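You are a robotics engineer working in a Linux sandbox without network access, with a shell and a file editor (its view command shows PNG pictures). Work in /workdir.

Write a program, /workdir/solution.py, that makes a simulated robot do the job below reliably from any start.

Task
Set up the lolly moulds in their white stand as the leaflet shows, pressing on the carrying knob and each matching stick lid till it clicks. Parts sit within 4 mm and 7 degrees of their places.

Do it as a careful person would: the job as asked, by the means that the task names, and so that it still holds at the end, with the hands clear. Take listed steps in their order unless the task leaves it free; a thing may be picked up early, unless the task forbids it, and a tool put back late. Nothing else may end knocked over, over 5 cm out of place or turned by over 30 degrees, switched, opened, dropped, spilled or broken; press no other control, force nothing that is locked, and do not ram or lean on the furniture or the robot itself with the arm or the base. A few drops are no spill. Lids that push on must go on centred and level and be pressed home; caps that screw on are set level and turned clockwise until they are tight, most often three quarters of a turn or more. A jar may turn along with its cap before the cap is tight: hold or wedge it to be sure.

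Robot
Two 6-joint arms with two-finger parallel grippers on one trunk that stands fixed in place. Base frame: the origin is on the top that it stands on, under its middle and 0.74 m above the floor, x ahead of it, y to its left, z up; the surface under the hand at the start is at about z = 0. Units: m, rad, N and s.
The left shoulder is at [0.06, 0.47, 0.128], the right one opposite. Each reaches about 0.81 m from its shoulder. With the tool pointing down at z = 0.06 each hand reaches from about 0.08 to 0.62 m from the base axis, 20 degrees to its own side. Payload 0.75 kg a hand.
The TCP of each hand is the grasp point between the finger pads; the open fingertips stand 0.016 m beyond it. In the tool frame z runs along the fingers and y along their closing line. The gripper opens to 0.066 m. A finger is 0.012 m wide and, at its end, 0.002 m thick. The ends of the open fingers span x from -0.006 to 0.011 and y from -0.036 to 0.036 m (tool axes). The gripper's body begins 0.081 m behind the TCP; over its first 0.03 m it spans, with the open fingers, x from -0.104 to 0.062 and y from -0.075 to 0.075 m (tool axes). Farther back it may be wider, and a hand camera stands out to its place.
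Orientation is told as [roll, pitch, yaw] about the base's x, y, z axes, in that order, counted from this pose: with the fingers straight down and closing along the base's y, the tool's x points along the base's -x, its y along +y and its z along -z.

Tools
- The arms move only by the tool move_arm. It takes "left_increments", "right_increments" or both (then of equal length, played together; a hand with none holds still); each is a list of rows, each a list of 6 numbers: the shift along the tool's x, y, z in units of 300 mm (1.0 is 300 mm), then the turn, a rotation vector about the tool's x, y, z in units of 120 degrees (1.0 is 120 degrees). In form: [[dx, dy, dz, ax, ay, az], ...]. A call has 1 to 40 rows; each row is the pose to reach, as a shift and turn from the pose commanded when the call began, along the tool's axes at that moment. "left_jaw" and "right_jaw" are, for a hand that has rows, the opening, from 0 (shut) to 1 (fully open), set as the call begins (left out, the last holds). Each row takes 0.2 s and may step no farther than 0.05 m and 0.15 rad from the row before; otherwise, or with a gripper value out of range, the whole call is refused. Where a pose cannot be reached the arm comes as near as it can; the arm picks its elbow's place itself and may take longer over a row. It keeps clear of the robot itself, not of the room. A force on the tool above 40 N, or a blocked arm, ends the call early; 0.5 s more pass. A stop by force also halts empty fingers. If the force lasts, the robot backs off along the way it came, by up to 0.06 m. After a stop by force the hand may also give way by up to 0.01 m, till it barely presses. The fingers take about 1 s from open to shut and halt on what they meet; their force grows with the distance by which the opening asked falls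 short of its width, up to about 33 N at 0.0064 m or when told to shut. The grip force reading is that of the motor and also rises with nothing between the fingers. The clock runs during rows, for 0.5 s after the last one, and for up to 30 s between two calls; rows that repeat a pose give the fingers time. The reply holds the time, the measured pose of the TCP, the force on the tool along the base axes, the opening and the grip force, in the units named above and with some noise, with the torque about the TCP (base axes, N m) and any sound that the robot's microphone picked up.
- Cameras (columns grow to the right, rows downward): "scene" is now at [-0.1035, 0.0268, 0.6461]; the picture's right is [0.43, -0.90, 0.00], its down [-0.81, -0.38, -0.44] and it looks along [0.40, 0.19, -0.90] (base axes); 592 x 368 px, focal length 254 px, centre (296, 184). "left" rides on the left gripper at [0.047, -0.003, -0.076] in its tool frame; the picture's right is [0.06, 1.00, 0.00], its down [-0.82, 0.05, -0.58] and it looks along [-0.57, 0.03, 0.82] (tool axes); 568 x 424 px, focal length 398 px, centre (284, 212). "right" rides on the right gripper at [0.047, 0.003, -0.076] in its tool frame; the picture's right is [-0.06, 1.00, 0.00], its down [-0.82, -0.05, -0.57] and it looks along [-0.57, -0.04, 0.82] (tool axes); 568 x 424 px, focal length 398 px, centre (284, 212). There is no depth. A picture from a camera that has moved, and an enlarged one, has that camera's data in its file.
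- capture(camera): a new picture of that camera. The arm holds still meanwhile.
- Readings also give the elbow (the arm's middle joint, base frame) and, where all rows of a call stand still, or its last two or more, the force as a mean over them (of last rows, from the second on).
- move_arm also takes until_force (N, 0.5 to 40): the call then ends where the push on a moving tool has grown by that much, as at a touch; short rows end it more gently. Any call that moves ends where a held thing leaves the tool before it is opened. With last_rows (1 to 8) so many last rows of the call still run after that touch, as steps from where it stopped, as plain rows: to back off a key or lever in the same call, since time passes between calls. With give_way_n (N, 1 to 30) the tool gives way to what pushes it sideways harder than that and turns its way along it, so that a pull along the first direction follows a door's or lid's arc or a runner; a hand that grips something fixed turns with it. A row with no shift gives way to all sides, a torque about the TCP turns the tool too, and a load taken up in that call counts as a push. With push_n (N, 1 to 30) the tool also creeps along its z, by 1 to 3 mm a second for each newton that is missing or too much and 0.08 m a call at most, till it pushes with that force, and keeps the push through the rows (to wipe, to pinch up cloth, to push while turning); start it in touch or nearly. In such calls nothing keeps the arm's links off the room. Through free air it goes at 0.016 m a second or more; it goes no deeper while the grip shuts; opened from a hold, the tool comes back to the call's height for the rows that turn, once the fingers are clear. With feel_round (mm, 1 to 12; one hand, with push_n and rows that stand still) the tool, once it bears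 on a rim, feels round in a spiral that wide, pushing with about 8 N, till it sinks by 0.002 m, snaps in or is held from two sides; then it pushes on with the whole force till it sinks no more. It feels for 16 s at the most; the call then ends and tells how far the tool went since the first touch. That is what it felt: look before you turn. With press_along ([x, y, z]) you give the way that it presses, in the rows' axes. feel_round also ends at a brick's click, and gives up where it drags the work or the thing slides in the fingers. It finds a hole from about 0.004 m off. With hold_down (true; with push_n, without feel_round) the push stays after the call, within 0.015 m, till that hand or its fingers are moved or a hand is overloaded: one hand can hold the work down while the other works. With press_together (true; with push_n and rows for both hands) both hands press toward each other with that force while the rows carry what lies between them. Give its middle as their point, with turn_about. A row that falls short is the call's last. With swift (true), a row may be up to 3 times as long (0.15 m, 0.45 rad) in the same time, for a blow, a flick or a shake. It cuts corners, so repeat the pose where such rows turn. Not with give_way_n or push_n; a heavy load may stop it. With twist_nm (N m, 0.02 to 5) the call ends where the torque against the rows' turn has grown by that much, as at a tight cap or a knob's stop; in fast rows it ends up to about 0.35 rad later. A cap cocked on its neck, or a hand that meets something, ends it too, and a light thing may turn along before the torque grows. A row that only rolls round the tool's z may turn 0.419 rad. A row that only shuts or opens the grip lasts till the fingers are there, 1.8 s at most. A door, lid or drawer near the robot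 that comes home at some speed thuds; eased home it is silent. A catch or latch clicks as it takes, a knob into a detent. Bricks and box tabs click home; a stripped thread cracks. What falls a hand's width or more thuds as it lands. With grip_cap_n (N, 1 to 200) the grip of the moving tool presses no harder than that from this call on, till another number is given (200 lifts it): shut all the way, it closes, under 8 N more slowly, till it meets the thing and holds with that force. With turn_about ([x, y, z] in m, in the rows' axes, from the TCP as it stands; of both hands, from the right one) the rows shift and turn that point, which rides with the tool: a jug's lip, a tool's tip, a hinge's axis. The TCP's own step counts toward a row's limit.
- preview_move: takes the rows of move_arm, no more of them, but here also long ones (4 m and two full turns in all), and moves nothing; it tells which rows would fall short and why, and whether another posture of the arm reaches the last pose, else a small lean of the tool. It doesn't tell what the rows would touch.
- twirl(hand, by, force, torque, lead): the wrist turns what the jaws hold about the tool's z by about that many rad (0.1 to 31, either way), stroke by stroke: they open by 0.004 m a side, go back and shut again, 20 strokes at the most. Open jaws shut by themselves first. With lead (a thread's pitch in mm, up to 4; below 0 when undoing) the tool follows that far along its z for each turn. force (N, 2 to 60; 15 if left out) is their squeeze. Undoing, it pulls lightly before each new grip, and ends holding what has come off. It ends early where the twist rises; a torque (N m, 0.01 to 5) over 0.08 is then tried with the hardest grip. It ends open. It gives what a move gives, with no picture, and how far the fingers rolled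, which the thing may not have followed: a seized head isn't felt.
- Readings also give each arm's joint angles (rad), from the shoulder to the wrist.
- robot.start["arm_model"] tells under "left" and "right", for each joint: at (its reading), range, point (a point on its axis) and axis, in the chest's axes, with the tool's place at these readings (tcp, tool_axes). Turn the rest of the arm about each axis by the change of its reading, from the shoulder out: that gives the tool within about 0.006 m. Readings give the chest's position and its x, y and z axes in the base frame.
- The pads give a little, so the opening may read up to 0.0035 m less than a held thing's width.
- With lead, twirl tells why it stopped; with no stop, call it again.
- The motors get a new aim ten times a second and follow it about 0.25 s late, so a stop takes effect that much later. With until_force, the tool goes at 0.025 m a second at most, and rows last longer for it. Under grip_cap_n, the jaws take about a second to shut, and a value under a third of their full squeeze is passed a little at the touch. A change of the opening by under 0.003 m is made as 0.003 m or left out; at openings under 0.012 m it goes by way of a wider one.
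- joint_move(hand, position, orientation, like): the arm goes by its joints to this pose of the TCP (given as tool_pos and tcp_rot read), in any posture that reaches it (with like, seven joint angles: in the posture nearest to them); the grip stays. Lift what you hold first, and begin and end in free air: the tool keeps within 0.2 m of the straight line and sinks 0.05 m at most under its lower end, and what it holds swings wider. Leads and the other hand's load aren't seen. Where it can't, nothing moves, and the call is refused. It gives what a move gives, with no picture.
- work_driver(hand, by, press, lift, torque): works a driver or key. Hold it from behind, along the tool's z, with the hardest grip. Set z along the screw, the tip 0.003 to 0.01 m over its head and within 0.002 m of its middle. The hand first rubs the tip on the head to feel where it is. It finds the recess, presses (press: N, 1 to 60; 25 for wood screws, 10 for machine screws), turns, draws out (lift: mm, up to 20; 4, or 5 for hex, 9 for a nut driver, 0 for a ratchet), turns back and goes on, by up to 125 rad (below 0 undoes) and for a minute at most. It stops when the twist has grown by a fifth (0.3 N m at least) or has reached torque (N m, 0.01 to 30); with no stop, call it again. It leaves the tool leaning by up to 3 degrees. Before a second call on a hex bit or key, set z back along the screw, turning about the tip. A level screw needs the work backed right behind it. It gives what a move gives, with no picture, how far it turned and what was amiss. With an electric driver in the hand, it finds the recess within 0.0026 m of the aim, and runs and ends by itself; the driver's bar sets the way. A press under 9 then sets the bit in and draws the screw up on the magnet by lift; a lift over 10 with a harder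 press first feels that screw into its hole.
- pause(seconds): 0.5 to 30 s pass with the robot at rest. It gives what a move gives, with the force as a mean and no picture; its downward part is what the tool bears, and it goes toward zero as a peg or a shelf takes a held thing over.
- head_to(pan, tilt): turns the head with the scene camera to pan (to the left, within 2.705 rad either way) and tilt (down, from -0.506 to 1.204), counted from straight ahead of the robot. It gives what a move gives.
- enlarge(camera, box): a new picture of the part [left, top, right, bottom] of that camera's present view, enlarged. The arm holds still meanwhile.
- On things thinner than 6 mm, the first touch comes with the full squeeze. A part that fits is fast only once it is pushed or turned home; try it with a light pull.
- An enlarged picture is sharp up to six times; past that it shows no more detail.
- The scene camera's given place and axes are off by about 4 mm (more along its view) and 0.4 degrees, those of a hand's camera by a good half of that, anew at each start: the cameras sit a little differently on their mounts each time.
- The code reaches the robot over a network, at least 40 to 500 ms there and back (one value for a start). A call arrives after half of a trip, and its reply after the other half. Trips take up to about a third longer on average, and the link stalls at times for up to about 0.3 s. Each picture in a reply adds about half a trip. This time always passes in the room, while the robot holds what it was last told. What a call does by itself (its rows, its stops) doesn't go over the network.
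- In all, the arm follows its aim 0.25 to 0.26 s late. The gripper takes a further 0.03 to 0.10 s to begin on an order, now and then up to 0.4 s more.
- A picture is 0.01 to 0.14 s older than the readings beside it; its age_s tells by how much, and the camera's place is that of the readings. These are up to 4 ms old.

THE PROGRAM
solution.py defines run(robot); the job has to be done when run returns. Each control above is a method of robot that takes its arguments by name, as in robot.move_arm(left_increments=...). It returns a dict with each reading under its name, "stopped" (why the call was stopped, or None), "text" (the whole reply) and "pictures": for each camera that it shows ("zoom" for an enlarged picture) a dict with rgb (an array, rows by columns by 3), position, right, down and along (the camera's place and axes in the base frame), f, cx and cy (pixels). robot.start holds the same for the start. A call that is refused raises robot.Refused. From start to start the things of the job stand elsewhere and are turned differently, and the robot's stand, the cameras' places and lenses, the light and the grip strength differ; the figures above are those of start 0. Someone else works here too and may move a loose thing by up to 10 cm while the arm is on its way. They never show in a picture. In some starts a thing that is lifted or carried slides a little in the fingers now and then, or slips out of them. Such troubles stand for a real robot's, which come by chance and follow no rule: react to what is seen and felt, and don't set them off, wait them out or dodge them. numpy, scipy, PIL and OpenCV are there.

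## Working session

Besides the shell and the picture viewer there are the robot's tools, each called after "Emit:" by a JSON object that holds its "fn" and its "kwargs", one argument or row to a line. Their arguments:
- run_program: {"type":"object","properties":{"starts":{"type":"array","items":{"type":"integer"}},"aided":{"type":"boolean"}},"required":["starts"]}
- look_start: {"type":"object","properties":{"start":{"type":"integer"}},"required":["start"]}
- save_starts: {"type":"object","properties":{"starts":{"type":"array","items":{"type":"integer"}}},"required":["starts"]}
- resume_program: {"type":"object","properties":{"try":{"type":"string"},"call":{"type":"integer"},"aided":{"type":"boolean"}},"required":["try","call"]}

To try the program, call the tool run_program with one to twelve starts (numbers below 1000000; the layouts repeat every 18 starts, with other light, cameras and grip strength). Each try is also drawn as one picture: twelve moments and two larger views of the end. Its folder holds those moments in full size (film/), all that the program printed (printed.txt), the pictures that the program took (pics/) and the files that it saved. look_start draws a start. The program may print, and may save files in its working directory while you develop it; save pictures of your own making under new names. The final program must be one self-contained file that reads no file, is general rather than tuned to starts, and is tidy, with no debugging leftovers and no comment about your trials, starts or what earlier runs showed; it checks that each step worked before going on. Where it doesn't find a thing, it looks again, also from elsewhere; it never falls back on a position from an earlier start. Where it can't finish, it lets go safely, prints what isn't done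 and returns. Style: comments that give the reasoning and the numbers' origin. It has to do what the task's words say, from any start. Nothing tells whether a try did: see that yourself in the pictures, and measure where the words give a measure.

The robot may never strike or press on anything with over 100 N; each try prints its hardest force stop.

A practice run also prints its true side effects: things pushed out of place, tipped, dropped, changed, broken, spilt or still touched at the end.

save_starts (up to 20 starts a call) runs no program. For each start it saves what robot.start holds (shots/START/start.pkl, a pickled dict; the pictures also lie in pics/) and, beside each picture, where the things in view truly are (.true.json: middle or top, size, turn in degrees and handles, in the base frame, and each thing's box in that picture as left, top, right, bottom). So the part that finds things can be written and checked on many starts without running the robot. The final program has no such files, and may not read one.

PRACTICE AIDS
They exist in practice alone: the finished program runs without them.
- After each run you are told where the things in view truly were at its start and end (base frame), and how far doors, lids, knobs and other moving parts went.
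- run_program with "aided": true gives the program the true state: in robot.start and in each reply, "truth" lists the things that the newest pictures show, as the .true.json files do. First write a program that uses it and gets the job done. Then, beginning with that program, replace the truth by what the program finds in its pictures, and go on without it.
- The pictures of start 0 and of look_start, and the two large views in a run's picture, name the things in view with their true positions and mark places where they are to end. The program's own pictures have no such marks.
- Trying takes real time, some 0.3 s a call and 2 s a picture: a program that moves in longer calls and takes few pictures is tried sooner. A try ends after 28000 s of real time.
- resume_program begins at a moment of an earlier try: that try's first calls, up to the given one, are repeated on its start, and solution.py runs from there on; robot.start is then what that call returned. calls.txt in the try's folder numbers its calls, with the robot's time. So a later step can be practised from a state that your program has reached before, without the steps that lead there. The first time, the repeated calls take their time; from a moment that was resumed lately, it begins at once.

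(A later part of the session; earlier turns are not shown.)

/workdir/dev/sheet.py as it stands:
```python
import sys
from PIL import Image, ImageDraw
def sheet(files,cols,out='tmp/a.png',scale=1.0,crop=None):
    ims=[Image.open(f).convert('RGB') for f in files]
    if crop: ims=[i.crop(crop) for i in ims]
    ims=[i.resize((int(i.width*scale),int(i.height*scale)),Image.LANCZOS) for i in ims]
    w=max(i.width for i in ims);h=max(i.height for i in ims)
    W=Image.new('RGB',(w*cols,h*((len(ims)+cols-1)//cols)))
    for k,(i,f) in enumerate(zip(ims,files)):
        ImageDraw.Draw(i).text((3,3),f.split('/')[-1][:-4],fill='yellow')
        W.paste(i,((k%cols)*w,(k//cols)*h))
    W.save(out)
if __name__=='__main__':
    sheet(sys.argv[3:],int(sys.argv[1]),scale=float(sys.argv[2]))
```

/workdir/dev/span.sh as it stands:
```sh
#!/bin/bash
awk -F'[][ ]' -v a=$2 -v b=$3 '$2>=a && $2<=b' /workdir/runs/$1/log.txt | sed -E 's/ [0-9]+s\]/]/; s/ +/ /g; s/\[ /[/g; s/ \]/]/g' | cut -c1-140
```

View /workdir/tmp/a.png

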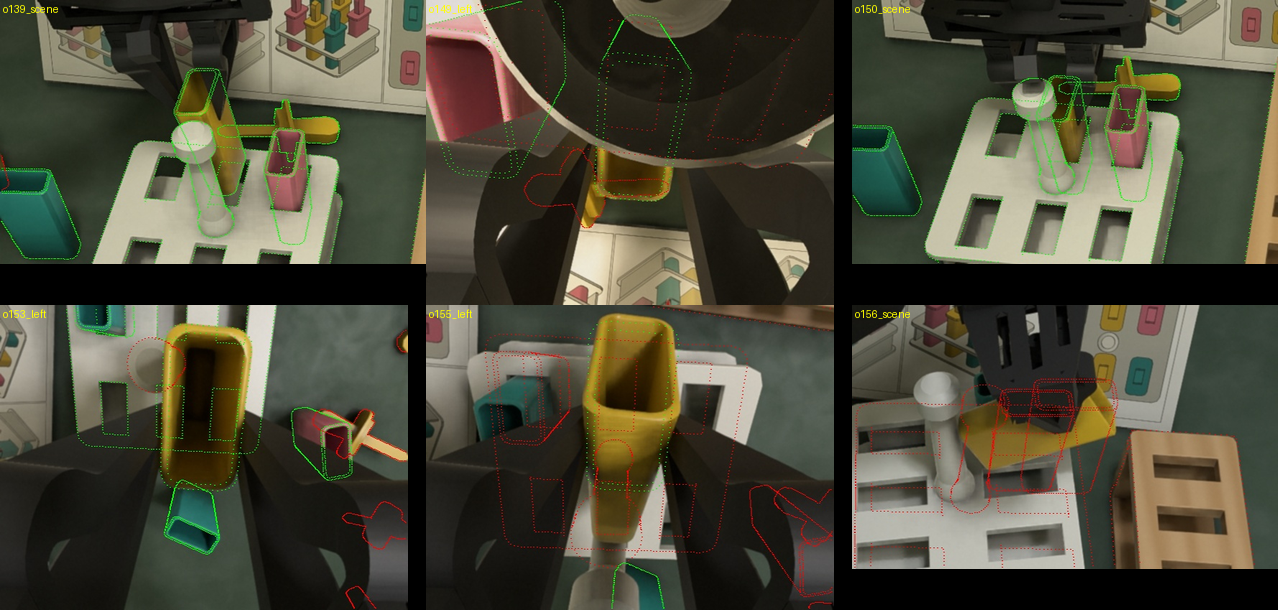

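```bash
cd /workdir; dev/span.sh 018_start9 572 700 | grep -E "DIP|SINK|RIGHT|look" | head -24;  python3 - <<'EOF'
import glob,re
print([f[-14:] for f in sorted(glob.glob('/workdir/runs/018_start9/o5[789]*'))])
EOF
```

```text
[573] look left 8 S pink lid: 0.92 [-0.1 -0. -0.2][-0. -0.2 0.1]
[574] look scene 4 S pink lid: unseen
[578] look left 5 S pink lid: 0.96 [-0.1 0. -0.1][0. -0.2 -0.1]
[579] look scene 1 pink lid: unseen
[587] DIP False [1.3 0.1 8.1] -> [3.3 1.1 3.] n 2 F [-2.1 2.4 2.]
[590] SINK False [3.2 -2. 1.2] -> [3.8 -2.8 1.5] n 2 at [-2.7 3. 10.] tilt [-1.9 6.6] yaw 0.6 F [-0.1 0.5 10.3]
[594] RIGHT False [0.9 16.8 1.3] -> [-0.6 16.4 0.3] n 3 at [-8.5 3.6 7.3] tilt [0.2 1.2] yaw 0.3 F [-3.3 11.2 8.5]
[595] look left 5 S white knob: 0.99 MOVED [-3.1 -1.4 -0.3][-0.7 2.9 0.]; pink lid: 0.89 [-2.7 -0.1 0.3][0. -6. 0.3]
[596] look scene 4 S pink lid: unseen
[599] look left 6 S pink lid: 0.93 [-0.6 -0.1 -1.3][0.2 -2.8 -0.4]
[600] look scene 2 S pink lid: unseen
[605] DIP False [2.4 1.8 6.] -> [0.8 2.1 0.5] n 4 F [-1.9 2.6 5.5]
[609] SINK False [-2. -1. 0.] -> [-4.4 -1.1 -0.8] n 3 at [5.6 -1.2 7.6] tilt [1.8 6.2] yaw -0.8 F [-1.1 0.9 10.1]
[613] RIGHT False [2.4 18.5 -1.4] -> [2.8 18.9 -1.3] n 3 at [5.3 -1.1 5.6] tilt [0.2 0.7] yaw -0.1 F [-2.8 8.3 6.2]
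[614] look left 5 S pink lid: 0.99 [-0.2 0. -0.4][0.1 -1. -0.5]
[615] look scene 2 S pink lid: unseen
[618] look left 7 S pink lid: 0.99 [0.2 -0.1 -0.3][0. -0.1 0.1]
[619] look scene 2 S pink lid: unseen
[630] DIP False [2.3 1.9 8.7] -> [4. 0.7 0.8] n 4 F [-2.8 3. 3.2]
[633] SINK False [4. -1.9 0.6] -> [4.2 -2.7 0.6] n 2 at [-2.8 2.8 9.2] tilt [-2.1 7.4] yaw 0.9 F [-2.8 7.8 9.1]
[637] RIGHT False [3.1 14.2 1.4] -> [1. 12.7 0.3] n 3 at [-6.9 7.2 7.4] tilt [0.6 0.7] yaw -0.1 F [-2.9 2.7 8.7]
[638] look left 5 S pink lid: 0.83 [-1. -0. -1.][0. -0.8 0.2]
[639] look scene 2 S pink lid: unseen
[642] look left 6 S pink lid: 0.99 [0.1 -0. -0.3][0. -0. 0.2]
['/o571_left.jpg', '/o573_left.jpg', 'o574_scene.jpg', '/o578_left.jpg', 'o579_scene.jpg', '/o595_left.jpg', 'o596_scene.jpg', '/o599_left.jpg']
```

```bash
cd /workdir; python3 dev/sheet.py 3 0.72 runs/018_start9/o573_left.jpg runs/018_start9/o578_left.jpg runs/018_start9/o595_left.jpg runs/018_start9/o574_scene.jpg runs/018_start9/o579_scene.jpg runs/018_start9/o596_scene.jpg
```

```text
(no output)
```

View /workdir/tmp/a.png

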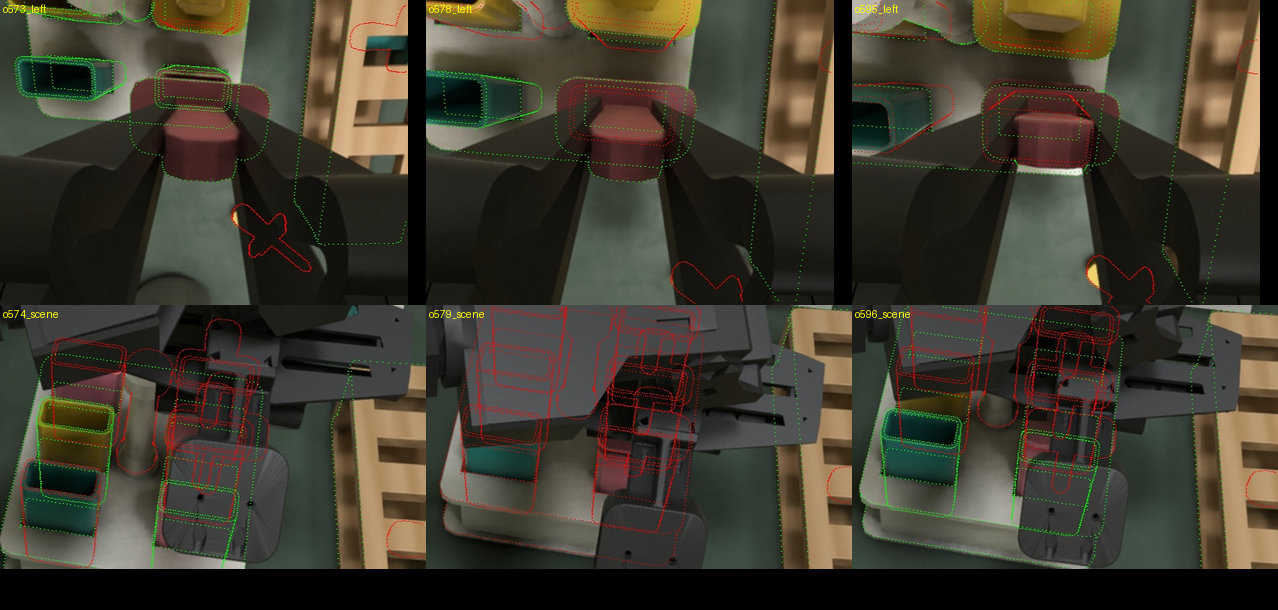

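```bash
cd /workdir && wc -l src/*.py dev/hooks.py && cat dev/build.sh && cat src/p1_geom.py src/p2_shapes.py
```

```text
   183 src/p1_geom.py
   122 src/p2_shapes.py
   178 src/p3_view.py
    62 src/p4_kin.py
   455 src/p5_world.py
   214 src/p6_space.py
   379 src/p7_plan.py
   206 src/p8_arm.py
   506 src/p9_job.py
   108 dev/hooks.py
  2413 total
#!/bin/bash
cd /workdir; if [ "$1" = final ]; then cat src/p*.py > solution.py; else cat src/p*.py dev/hooks.py $@ > solution.py; fi; python3 -c "import ast;ast.parse(open('solution.py').read())"
import collections
import functools
import heapq
import itertools

import cv2
import numpy as np
from scipy.spatial import ConvexHull
from scipy.spatial.transform import Rotation

MM = 0.001
DEG = np.pi / 180
X, Y, Z = np.eye(3)


# --------------------------------------------------------------------------------------
# Poses: 4 x 4 matrices that take a thing's own axes into the base frame
# --------------------------------------------------------------------------------------

def pose(rotation=np.eye(3), place=(0, 0, 0)):
    T = np.eye(4)
    T[:3, :3], T[:3, 3] = rotation, place
    return T


def shift(x, y, z):
    return pose(place=(x, y, z))


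def turn(axis, angle=1.0):
    return pose(cv2.Rodrigues(np.asarray(axis, float) * angle)[0])


def inv(T):
    return pose(T[:3, :3].T, -T[:3, :3].T @ T[:3, 3])


def carry(T, points):
    return np.asarray(points) @ T[:3, :3].T + T[:3, 3]


def unit(v):
    return v / np.maximum(np.linalg.norm(v, axis=-1, keepdims=True), 1e-12)


def rotvec(R):
    return Rotation.from_matrix(R[:3, :3]).as_rotvec()


def nudged(T, step):
    """T shifted by step[:3] and turned about its own origin by step[3:] (base axes)."""
    return pose(turn(step[3:])[:3, :3] @ T[:3, :3], T[:3, 3] + step[:3])


def between(A, B):
    """The step that nudges A into B."""
    return np.r_[B[:3, 3] - A[:3, 3], rotvec(B[:3, :3] @ A[:3, :3].T)]


def apart(A, B):
    """Distance and angle between two poses."""
    step = between(A, B)
    return np.linalg.norm(step[:3]), np.linalg.norm(step[3:])


def angle_between(a, b):
    return np.arccos(np.clip(np.dot(unit(a), unit(b)), -1, 1))


def yaw_of(T):
    return np.arctan2(T[1, 0], T[0, 0])


# --------------------------------------------------------------------------------------
# Shapes: unions of convex solids, with points along their edges for the edge fitter
# --------------------------------------------------------------------------------------

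def along_segment(a, b, spacing):
    count = max(1, int(round(np.linalg.norm(b - a) / spacing)))
    return a + np.outer((np.arange(count) + 0.5) / count, b - a)


class Shape:
    """solids: point clouds, each standing for its convex hull. rims: (outline, depth) of
    level rims, anticlockwise about +z, that show as lines inside the silhouette. A depth is
    the thickness of the plate round a hole: where its wall shows, the lower edge is the sharp one."""

    def __init__(self, solids, rims=(), spacing=2 * MM):
        self.corners = [np.asarray(points, float) for points in solids]
        self.spacing = spacing
        self.planes, edges = [], []
        for points in self.corners:
            hull = ConvexHull(points)
            self.planes.append(np.unique(hull.equations.round(7), axis=0))
            for i, j in ((i, j) for i, row in enumerate(hull.neighbors) for j in row if i < j):
                n1, n2 = hull.equations[i, :3], hull.equations[j, :3]
                if n1 @ n2 < 0.99995:
                    a, b = points[np.intersect1d(hull.simplices[i], hull.simplices[j])]
                    if np.linalg.norm(b - a) > 0.3 * spacing:
                        edges += [(p, unit(b - a), n1, n2) for p in along_segment(a, b, spacing)]
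        self.edges = np.array(edges).reshape(-1, 4, 3)
        lines = [(p, unit(b - a), np.cross(Z, unit(b - a)), depth * Z)
                 for rim, depth in rims for a, b in zip(rim, np.roll(rim, -1, 0))
                 if np.linalg.norm(b - a) > 0.3 * spacing for p in along_segment(a, b, spacing)]
        self.lines = np.array(lines).reshape(-1, 4, 3)
        everything = np.vstack(self.corners)
        self.middle = (everything.min(0) + everything.max(0)) / 2
        self.half = (everything.max(0) - everything.min(0)) / 2
        self.radius = np.linalg.norm(everything - self.middle, axis=1).max()

    def blocks(self, eye, points, reach=1.0, grow=0.0):
        """Which of the rays from the eye to the points (times reach) pass through the shape?"""
        hit = np.zeros(len(points), bool)
        rays = points - eye
        for planes in self.planes:
            start = planes[:, :3] @ eye + planes[:, 3] - grow
            slope = rays @ planes[:, :3].T
            cut = -start / np.where(np.abs(slope) < 1e-12, 1e-12, slope)
            enter = np.where(slope < 0, cut, 0).max(1)
            leave = np.where(slope >= 0, cut, reach).min(1)
            hit |= enter < np.minimum(leave, reach)
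        return hit

    def distance(self, points):
        """Distance of points from the shape (a lower bound near corners; negative inside)."""
        return np.min([(points @ p[:, :3].T + p[:, 3]).max(-1) for p in self.planes], axis=0)

    def clearance(self, T, points, limit):
        """The least distance of points (base frame) from the shape at T, up to a limit."""
        points = (points - T[:3, 3]) @ T[:3, :3]
        points = points[(np.abs(points - self.middle) < self.half + limit).all(1)]
        return min(self.distance(points).min(), limit) if len(points) else limit

    def outline(self, eye):
        """Points, tangents and outward directions of what an eye sees of the shape's edges,
        and which of them lie on the silhouette."""
        point, tangent, n1, n2 = self.edges.transpose(1, 0, 2)
        view = eye - point
        keep = ((n1 * view).sum(1) > 0) != ((n2 * view).sum(1) > 0)
        point, tangent, view = point[keep], tangent[keep], view[keep]
        out = unit(np.cross(tangent, view))
        out *= np.sign((out * (n1 + n2)[keep]).sum(1))[:, None]
        # A point is on the silhouette if a ray just beside it misses the whole shape.
        keep = ~self.blocks(eye, point + 0.7 * MM * out, reach=10.0)
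        point, tangent, out = point[keep], tangent[keep], out[keep]
        on_silhouette = np.ones(len(point), bool)
        if len(self.lines):
            p, t, wall, depth = self.lines.transpose(1, 0, 2)
            o = unit(np.cross(t, eye - p))
            keep = ((unit(eye - p)[:, 2] > 0.15) & ~self.blocks(eye, p + 0.3 * MM * Z)
                    & self.blocks(eye, p + 0.7 * MM * o, reach=10.0)
                    & self.blocks(eye, p - 0.7 * MM * o, reach=10.0))
            p = p - depth * (((eye - p) * wall).sum(1) > 0)[:, None]
            point, tangent = np.vstack([point, p[keep]]), np.vstack([tangent, t[keep]])
            out = np.vstack([out, o[keep]])
            on_silhouette = np.r_[on_silhouette, np.zeros(keep.sum(), bool)]
        return point, tangent, out, on_silhouette


def oblong(width, length, radius, z, facets=3, middle=(0, 0)):
    """A rectangle with rounded corners at height z, anticlockwise."""
    points = []
    for quarter, (sx, sy) in enumerate(((1, 1), (-1, 1), (-1, -1), (1, -1))):
        for k in range(facets + 1 if radius else 1):
            a = (quarter + k / facets) * np.pi / 2
            points.append((middle[0] + sx * (width / 2 - radius) + radius * np.cos(a),
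                           middle[1] + sy * (length / 2 - radius) + radius * np.sin(a), z))
    return np.array(points)


def ring(radius, z, facets=24):
    a = np.arange(facets) * 2 * np.pi / facets
    return np.c_[radius * np.cos(a), radius * np.sin(a), np.full(facets, z)]


def box(xs, ys, zs):
    return np.array(list(itertools.product(xs, ys, zs)), float)


def blade(thickness, profile):
    """A flat piece, thin along x; profile lists (half width, z)."""
    return np.array([(sx * thickness / 2, sy * w, z) for w, z in profile
                     for sx in (-1, 1) for sy in (-1, 1)])


# --------------------------------------------------------------------------------------
# The parts of the set, in mm, measured by fitting these models to enlarged pictures
# --------------------------------------------------------------------------------------

def slab(width, length, radius, z0, z1):
    return np.vstack([oblong(width, length, radius, z0), oblong(width, length, radius, z1)])


def in_mm(solids, rims=(), spacing=1.5):
    return Shape([s * MM for s in solids], [(r * MM, d * MM) for r, d in rims], spacing * MM)


# The stand: origin under its middle, x along the rows. Its floor's edge is too dark to
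# show, so the model has only the floor's upper face.
FLOOR_Z, DECK_Z, STUD_Z = 6 * MM, 50 * MM, 63 * MM
SLOTS = [(50 * column, 43 * row) for row in (1, -1) for column in (-1, 0, 1)]
STAND = in_mm([slab(168, 156, 11, 44.5, 50), slab(168, 156, 11, 5.3, 6.2),
               np.vstack([ring(6, 50, 16), ring(6, 62, 16), ring(5, 63, 16)]),
               box((-79, -75), (-70, 70), (6, 45)), box((75, 79), (-70, 70), (6, 45))],
              [(oblong(24.7, 48.5, 0, 50, middle=slot), 5.5) for slot in SLOTS]
              + [(oblong(168, 156, 11, 50), 0)], spacing=2.5)

# A mould: origin in the middle of its bottom, thin along x. It tapers, so its bottom
# enters a slot with 1.5 to 2 mm to spare all round.
MOULD_H = 85 * MM
MOULD = in_mm([np.vstack([oblong(24, 48, 5, 85), oblong(20.5, 45.3, 6, 0)])],
              [(oblong(24, 48, 5, 85), 0), (oblong(20, 44, 4, 85), 0)])

# A lid: origin in the middle of its plate's underside, z towards the handle, thin along x.
# The solids are plate, plug, stick and handle; the plug has 2 mm to spare in a mould.
LID = in_mm([slab(30, 54, 8, 0, 3.5), slab(16.3, 40, 3, -7, 0),
             blade(3.3, [(5.3, 0), (5.3, -52.5), (2, -58.2)]),
             blade(11.4, [(8, 3.5), (10.8, 35.8), (8.9, 42.7), (4.3, 45.6), (0, 45.8)])])

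# The knob: origin in the middle of its foot, which has the hole for the stud.
KNOB_PROFILE = [(13.3, 0), (13.3, 4.8), (10, 15), (8, 78.8), (14, 86), (14, 98), (9.2, 103)]
KNOB = in_mm([np.vstack([ring(*a), ring(*b)]) for a, b in zip(KNOB_PROFILE, KNOB_PROFILE[1:])])

# The wooden drying holder: top, floor and end walls. Lids stand in it or poke into its open sides.
HOLDER = in_mm([slab(72, 276, 4, 62, 70), slab(72, 276, 4, 0, 8),
                box((-33, 33), (-138, -130), (8, 62)), box((-33, 33), (130, 138), (8, 62))],
               [(oblong(72, 276, 4, 70), 0)], spacing=4)

# A leaflet: an A3 sheet that leans back on a steeper prop. Its section, x away from the reader:
LEAFLET_SECTION = np.array([(-96.5, 0), (38.5, 265), (96.5, 0)])
LEAFLET = in_mm([np.vstack([box((x - 0.5, x + 0.5), (-210, 210), [z]) for x, z in LEAFLET_SECTION[k:k + 2]])
                 for k in (0, 1)], spacing=8)


def skin(corners, spacing):
    """Points all over the hull of the corners."""
    points = []
    for a, b, c in corners[ConvexHull(corners).simplices]:
        n = int(max(np.linalg.norm(b - a), np.linalg.norm(c - a)) / spacing * 1.5) + 1
        points += [a + (b - a) * i / n + (c - a) * j / n for i in range(n + 1) for j in range(n + 1 - i)]
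    points = np.vstack([corners, points])
    return points[np.unique(np.round(points / spacing), axis=0, return_index=True)[1]]


def lying(shape, tilted, foot=0.0):
    """The shape's pose when it is tilted so, with its middle over the origin."""
    x, y, _ = carry(tilted, shape.middle)
    return shift(-x, -y, foot - carry(tilted, np.vstack(shape.corners))[:, 2].min()) @ tilted


def resting(shape, tilted, period, foot=0.0):
    """One way to rest, at every 10 degrees of yaw up to the shape's symmetry."""
    return [turn(Z, yaw * DEG) @ lying(shape, tilted, foot) for yaw in range(0, period, 10)]


class Kind:
    """rests: the poses to look for; rare_rests: those after a fall. slack: how far (m, rad) a
    true rest may differ in height and tilt; things that lie may lean on a neighbour."""

    def __init__(self, name, shape, slack=None, rests=(), rare_rests=()):
        self.name, self.shape, self.slack = name, shape, slack
        self.rests, self.rare_rests = list(rests), list(rare_rests)
        self.skin = np.vstack([skin(corners, shape.radius / 14) for corners in shape.corners])


LEVEL = np.eye(4)
stand_kind = Kind("stand", STAND, (0.1 * MM, 0.1 * DEG), resting(STAND, LEVEL, 180, foot=5.3 * MM))
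holder_kind = Kind("holder", HOLDER, (0.3 * MM, 0.3 * DEG), resting(HOLDER, LEVEL, 180))
knob_kind = Kind("knob", KNOB, (1.0 * MM, 1.5 * DEG), resting(KNOB, turn(Y, 90 * DEG), 360),
                 [lying(KNOB, LEVEL)])
mould_kind = Kind("mould", MOULD, (0.3 * MM, 0.5 * DEG), resting(MOULD, LEVEL, 180),
                  resting(MOULD, turn(Y, 91 * DEG), 360) + resting(MOULD, turn(X, 91 * DEG), 360))
# A lid lies on its plate and handle with the stick in the air, or stands in the drying holder.
lid_kind = Kind("lid", LID, (2.0 * MM, 6 * DEG),
                resting(LID, turn(Y, 102 * DEG), 360) + resting(LID, LEVEL, 180, foot=12 * MM),
                resting(LID, turn(X, 115 * DEG), 360))


# --------------------------------------------------------------------------------------
# The hand, in mm along the tool's axes, from the robot's data and from pictures of it
# --------------------------------------------------------------------------------------

FULL_GAP, FINGERTIP = 66 * MM, 16 * MM
FINGERS = {s: in_mm([np.vstack([box((-2.1, 7.9), (0, 1.7 * s), [16.1]),
                                box((-24, 20), (6 * s, 28.5 * s), [-45])])], spacing=1.0)
           for s in (1, -1)}
JAWS = {s: [FINGERS[s].corners[0], box((-26, 24), (3 * s, 34 * s), (-81, -45)) * MM] for s in (1, -1)}
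HAND_BODY = [corners * MM for corners in (
    box((-22, 22), (-75, 75), (-125, -81)),     # the rail of the jaws
    box((-35, 35), (-25, 25), (-235, -81)),     # motor and wrist
    box((-104, -25), (-23, 23), (-150, -85)),   # the bracket on the far side from the camera
    box((36, 62), (-12, 12), (-97, -72)))]      # the camera
FOREARM_SHAPE = in_mm([box((-30, 30), (-45, 45), (-30, 330))], spacing=50)
JAW_SKIN = {s: np.vstack([skin(JAWS[s][0], 4 * MM), skin(JAWS[s][1], 7 * MM)]) for s in (1, -1)}
BODY_SKIN = np.vstack([skin(corners, 9 * MM) for corners in HAND_BODY])


@functools.cache
def hand_points(gap):
    return np.vstack([JAW_SKIN[s] + s * gap / 2 * Y for s in (1, -1)] + [BODY_SKIN])


@functools.cache
def hand_shape(gap):
    return Shape([corners + s * gap / 2 * Y for s in (1, -1) for corners in JAWS[s]] + HAND_BODY, spacing=0.05)
```

```bash
cd /workdir && cat src/p3_view.py src/p4_kin.py
```

```text
# --------------------------------------------------------------------------------------
# Pictures: colour classes, and fitting a shape's edges to them
# --------------------------------------------------------------------------------------

def ramp(x, zero, one):
    return np.clip((x - zero) / (one - zero), 0, 1)


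def sample(image, uv):
    """The image at picture points (pixel k has its middle at k + 0.5)."""
    uv = (np.asarray(uv) - 0.5).astype(np.float32)
    flat = uv.reshape(-1, uv.shape[-2], 2)
    got = cv2.remap(image, flat[..., 0], flat[..., 1], cv2.INTER_LINEAR,
                    borderMode=cv2.BORDER_REPLICATE)
    return got.reshape(uv.shape[:-1] + image.shape[2:])


def camera_pose(picture):
    axes = np.c_[picture["right"], picture["down"], picture["along"]]
    return pose(Rotation.from_matrix(axes).as_matrix(), picture["position"])


class View:
    """A picture with its camera. tone is the table mat's (red, blue, brightness) as this
    camera last saw it: the mat serves as the grey card against colour casts."""

    def __init__(self, picture, name="scene", tone=(-0.10, -0.24, 80.0)):
        self.name, self.T = name, camera_pose(picture)
        self.f, self.centre = picture["f"], np.array([picture["cx"], picture["cy"]])
        self.rgb = cv2.GaussianBlur(picture["rgb"].astype(np.float32), (0, 0), 0.7)
        self.size = np.array(self.rgb.shape[1::-1])
        logs = np.log(self.rgb + 6)  # the 6 keeps grain in the dark from looking like colour
        red, blue, green = logs[..., 0] - logs[..., 1], logs[..., 2] - logs[..., 1], self.rgb[..., 1]
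        mat = ((np.abs(red + 0.14) < 0.14) & (np.abs(blue + 0.24) < 0.2) & (red + blue < -0.22)
               & (green > 50) & (green < 135))
        if mat.mean() > 0.12:
            tone = tuple(float(np.median(channel[mat])) for channel in (red, blue, green))
        self.tone = tone
        # Log colour ratios against white; the mat lies at (-0.16, -0.12) from it.
        self.red, self.blue = red - tone[0] - 0.16, blue - tone[1] - 0.12
        self.light = self.rgb.max(2) / tone[2]
        self.maps = {}

    @property
    def eye(self):
        return self.T[:3, 3]

    def colour(self, name):
        """How surely each pixel has this colour, from 0 to 1. The limits lie in the gaps
        between the clusters that the things form in the plane of the two ratios."""
        if name not in self.maps:
            r, b, v = self.red, self.blue, self.light
            yellow_side = 0.14 - 0.12 * b - r
            shaded = self.name != "scene"  # a hand casts its shadow on what its camera sees
            rule = {
                "pink": lambda: ramp(r, 0.10, 0.22) * ramp(b, -0.10, -0.02) * ramp(v, 0.35, 0.5),
                "teal": lambda: ramp(r, -0.25, -0.38) * ramp(b, -0.40, -0.28),
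                "yellow": lambda: ramp(b, -0.38, -0.58) * ramp(yellow_side, -0.03, 0.03),
                "wood": lambda: ramp(r, 0.06, 0.14) * ramp(b, -0.08, -0.16)
                * np.maximum(ramp(yellow_side, 0.03, -0.03), ramp(b, -0.45, -0.3)),
                "white": lambda: ramp(np.abs(r), 0.17, 0.11) * ramp(np.abs(b), 0.24, 0.14)
                * np.maximum(ramp(v, 1.15, 1.6), shaded * ramp(v, 0.5, 0.8) * ramp(r, -0.1, -0.05)),
                "mat": lambda: ramp(np.abs(r + 0.16), 0.13, 0.08) * ramp(np.abs(b + 0.16), 0.24, 0.16)
                * ramp(v, 1.9, 1.6),
                "black": lambda: ramp(v, 0.85, 0.6) * ramp(r, -0.13, -0.07) * ramp(r, 0.35, 0.22)
                * ramp(b, -0.45, -0.3),
            }[name]
            self.maps[name] = rule().astype(np.float32)
        return self.maps[name]

    def depth(self, points):
        return (np.asarray(points) - self.eye) @ self.T[:3, 2]

    def project(self, points):
        local = (np.asarray(points) - self.eye) @ self.T[:3, :3]
        return self.centre + self.f * local[..., :2] / np.maximum(local[..., 2:], 1e-4)

    def shows(self, points, margin=0):
        uv = self.project(points)
        return (self.depth(points) > 0.015) & (uv > margin).all(-1) & (uv < self.size - margin).all(-1)

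    def on_level(self, uv, z):
        """Where the rays of picture points meet the level z."""
        uv = np.asarray(uv, float)
        rays = np.concatenate([(uv - self.centre) / self.f, np.ones(uv.shape[:-1] + (1,))], -1)
        rays = rays @ self.T[:3, :3].T
        return self.eye + rays * ((z - self.eye[2]) / np.minimum(rays[..., 2:], -1e-3))

    def silhouette(self, shape, T, corner=(0, 0), size=None, scale=1.0):
        size = self.size if size is None else size
        mask = np.zeros((int(size[1]), int(size[0])), np.uint8)
        for points in shape.corners:
            points = carry(T, points)
            points = points[self.depth(points) > 0.01]
            if len(points) > 2:
                uv = np.clip((self.project(points) - corner) * scale - 0.5, -2e4, 2e4)
                cv2.fillConvexPoly(mask, cv2.convexHull((uv * 16).astype(np.int32)), 1, shift=4)
        return mask


def find_edges(view, shape, T, colour, reach, covers):
    """Looks to both sides of the shape's expected edges, up to reach (m), for the picture's.
    Gives the shape's points, the picture normals, the found places, their weights, and which
    of them lie on the silhouette."""
    point, tangent, out, on_silhouette = shape.outline(carry(inv(T), view.eye))
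    world = carry(T, point)
    keep = view.shows(world, 3)
    for cover in covers:
        if keep.any():
            local = inv(cover.pose())
            keep[keep] = ~cover.shape.blocks(carry(local, view.eye), carry(local, world[keep]), grow=1 * MM)
    if keep.sum() < 4:
        return None
    point, world, on_silhouette = point[keep], world[keep], on_silhouette[keep]
    uv = view.project(world)
    way = unit(view.project(world + 1e-4 * tangent[keep] @ T[:3, :3].T) - uv)
    normal = way[:, ::-1] * (1, -1)
    normal *= np.sign(((view.project(world + 1e-4 * out[keep] @ T[:3, :3].T) - uv) * normal).sum(1))[:, None]

    span = np.clip(reach * view.f / np.median(view.depth(world)), 2.0, 45.0)
    steps = np.arange(-int(span) - 3, int(span) + 4)
    line = uv[:, None] + steps[None, :, None] * normal[:, None]
    rgb = sum(sample(view.rgb, line + k * way[:, None]) for k in (-1, 0, 1)) / 3
    change = np.linalg.norm(rgb[:, 4:-2] - rgb[:, 2:-4], axis=2)
    own = sample(view.colour(colour), line)
    inside, outside = np.maximum(own[:, :-6], own[:, 1:-5]), np.minimum(own[:, 6:], own[:, 5:-1])
    # A silhouette has the thing's colour inside and, as a rule, another outside.
    likely = np.where(on_silhouette[:, None], (0.03 + inside) * (1.15 - outside),
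                      np.maximum(own[:, :-6], own[:, 6:]))
    peak = np.zeros(change.shape, bool)
    peak[:, 1:-1] = (change[:, 1:-1] >= change[:, :-2]) & (change[:, 1:-1] > change[:, 2:])
    clear = ramp(change, 3, 22) * likely * peak
    offsets = steps[3:-3]
    best = (clear * change ** 0.3 * np.exp(-0.5 * (offsets / (0.7 * span)) ** 2)).argmax(1)
    rows, best = np.arange(len(best)), np.clip(best, 1, len(offsets) - 2)
    before, top, after = (change[rows, best + k] for k in (-1, 0, 1))
    fine = np.clip(0.5 * (before - after) / np.minimum(before - 2 * top + after, -1e-6), -0.5, 0.5)
    places = uv + (offsets[best] + fine)[:, None] * normal
    return point, normal, places, np.minimum(clear[rows, best], 1), on_silhouette


class Fit:
    """T: the pose. seen: the length of edge that was matched. share: that as a part of the
    length which should show. info: what the pictures tell about the pose."""

    def __init__(self, T, seen=0.0, share=0.0, info=np.zeros((6, 6))):
        self.T, self.seen, self.share, self.info = T, seen, share, info


def fit(view, shape, T, colour, prior, covers=(), about=None):
    """The pose near T whose edges best match the view. prior is the information held
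    beforehand, about the pose 'about' (T if left out); covers are the things in the way."""
    about, swell = T if about is None else about, 0.0
    for reach in (6 * MM, 3.5 * MM, 2 * MM, 1 * MM):
        edges = find_edges(view, shape, T, colour, reach, covers)
        if edges is None:
            return Fit(T)
        point, normal, place, clarity, on_silhouette = edges
        for tolerance in reach * np.array([1.0, 0.6, 0.4]):
            world = carry(T, point)
            uv, pixel = view.project(world), view.depth(world) / view.f
            misfit = (((uv - place) * normal).sum(1) + swell * on_silhouette) * pixel
            limit = np.maximum(tolerance, 1.2 * pixel)
            # Neighbouring points err alike, so each counts as good to 0.7 mm or a pixel only.
            weight = clarity / (1 + (misfit / limit) ** 2) ** 2 / np.maximum(0.7 * MM, pixel) ** 2
            push = np.c_[normal, -((uv - view.centre) * normal).sum(1) / view.f] @ view.T[:3, :3].T
            # Blur makes a silhouette swell or shrink by half a pixel: the seventh unknown.
            slope = np.c_[push, np.cross(world - T[:3, 3], push), on_silhouette * pixel]
            info, pull = slope.T @ (slope * weight[:, None]), -slope.T @ (misfit * weight)
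            info[6, 6] += 1 / 0.5 ** 2
            pull -= np.r_[prior @ between(about, T), swell / 0.5 ** 2]
            step = np.linalg.solve(info + np.pad(prior, (0, 1)), pull)
            T, swell = nudged(T, step[:6]), swell + step[6]
    matched = (np.abs(misfit) < 1.5 * limit) & (clarity > 0.1)
    info = info[:6, :6] - np.outer(info[:6, 6], info[6, :6]) / info[6, 6]
    return Fit(T, matched.sum() * shape.spacing, matched.mean(), info)


# --------------------------------------------------------------------------------------
# Arm kinematics. Lengths and ranges are those of robot.start["arm_model"]; the six angles
# are waist, shoulder, elbow, forearm roll, wrist pitch, tool roll, all right-handed.
# --------------------------------------------------------------------------------------

SHOULDER = {"left": np.array([0.06, 0.47, 0.128]), "right": np.array([0.06, -0.47, 0.128])}
OTHER = {"left": "right", "right": "left"}
UPPER_ARM, FOREARM, WRIST_TO_TCP = np.array([0.06, 0, 0.30]), 0.30, 0.20
LOWEST = np.array([-3.054, -1.815, 0.035, -3.054, -1.832, -3.054])
HIGHEST = np.array([3.054, 1.221, 3.106, 3.054, 2.199, 3.054])
TOOL_DOWN = np.diag([-1.0, 1.0, -1.0])


def about_y(a):
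    c, s = np.cos(a), np.sin(a)
    return np.array([[c, 0, s], [0, 1, 0], [-s, 0, c]])


def about_z(a):
    c, s = np.cos(a), np.sin(a)
    return np.array([[c, -s, 0], [s, c, 0], [0, 0, 1]])


def chain(side, q):
    """The tool's pose, and a point and the direction of each joint's axis."""
    waist = about_z(q[0])
    elbow = SHOULDER[side] + waist @ about_y(q[1]) @ UPPER_ARM
    forearm = waist @ about_y(q[1] + q[2])
    wrist = elbow + FOREARM * forearm[:, 2]
    hand = forearm @ about_z(q[3]) @ about_y(q[4])
    tool = pose(hand @ about_z(q[5]), wrist + WRIST_TO_TCP * hand[:, 2])
    return (tool, np.array([SHOULDER[side], SHOULDER[side], elbow, wrist, wrist, wrist]),
            np.array([Z, waist[:, 1], waist[:, 1], forearm[:, 2], hand[:, 1], hand[:, 2]]))


def jacobian(side, q):
    tool, points, axes = chain(side, q)
    return np.vstack([np.cross(axes, tool[:3, 3] - points).T, axes.T])


def solve_arm(side, T):
    """The angles for a tool pose, facing it with the elbow up and the wrist bent downwards
    (the one posture that this program uses), or None if it is too far or too near."""
    wrist = T[:3, 3] - WRIST_TO_TCP * T[:3, 2] - SHOULDER[side]
    upper, span = np.hypot(UPPER_ARM[0], UPPER_ARM[2]), np.sqrt(wrist @ wrist)
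    cosine = (span ** 2 - upper ** 2 - FOREARM ** 2) / (2 * upper * FOREARM)
    if abs(cosine) >= 1:
        return None
    bend, offset = np.arccos(cosine), np.arctan2(UPPER_ARM[0], UPPER_ARM[2])
    waist = np.arctan2(wrist[1], wrist[0])
    shoulder = (np.arctan2(np.hypot(wrist[0], wrist[1]), wrist[2]) - offset
                - np.arctan2(FOREARM * np.sin(bend), upper + FOREARM * cosine))
    R = (about_z(waist) @ about_y(shoulder + bend + offset)).T @ T[:3, :3]
    return np.array([waist, shoulder, bend + offset, np.arctan2(R[1, 2], R[0, 2]),
                     np.arccos(np.clip(R[2, 2], -1, 1)), np.arctan2(R[2, 1], -R[2, 0])])


def read_pose(reply, side):
    turned = Rotation.from_euler("xyz", reply[side + "_tcp_rot"]).as_matrix()
    return pose(turned @ TOOL_DOWN, reply[side + "_tool_pos"])
```

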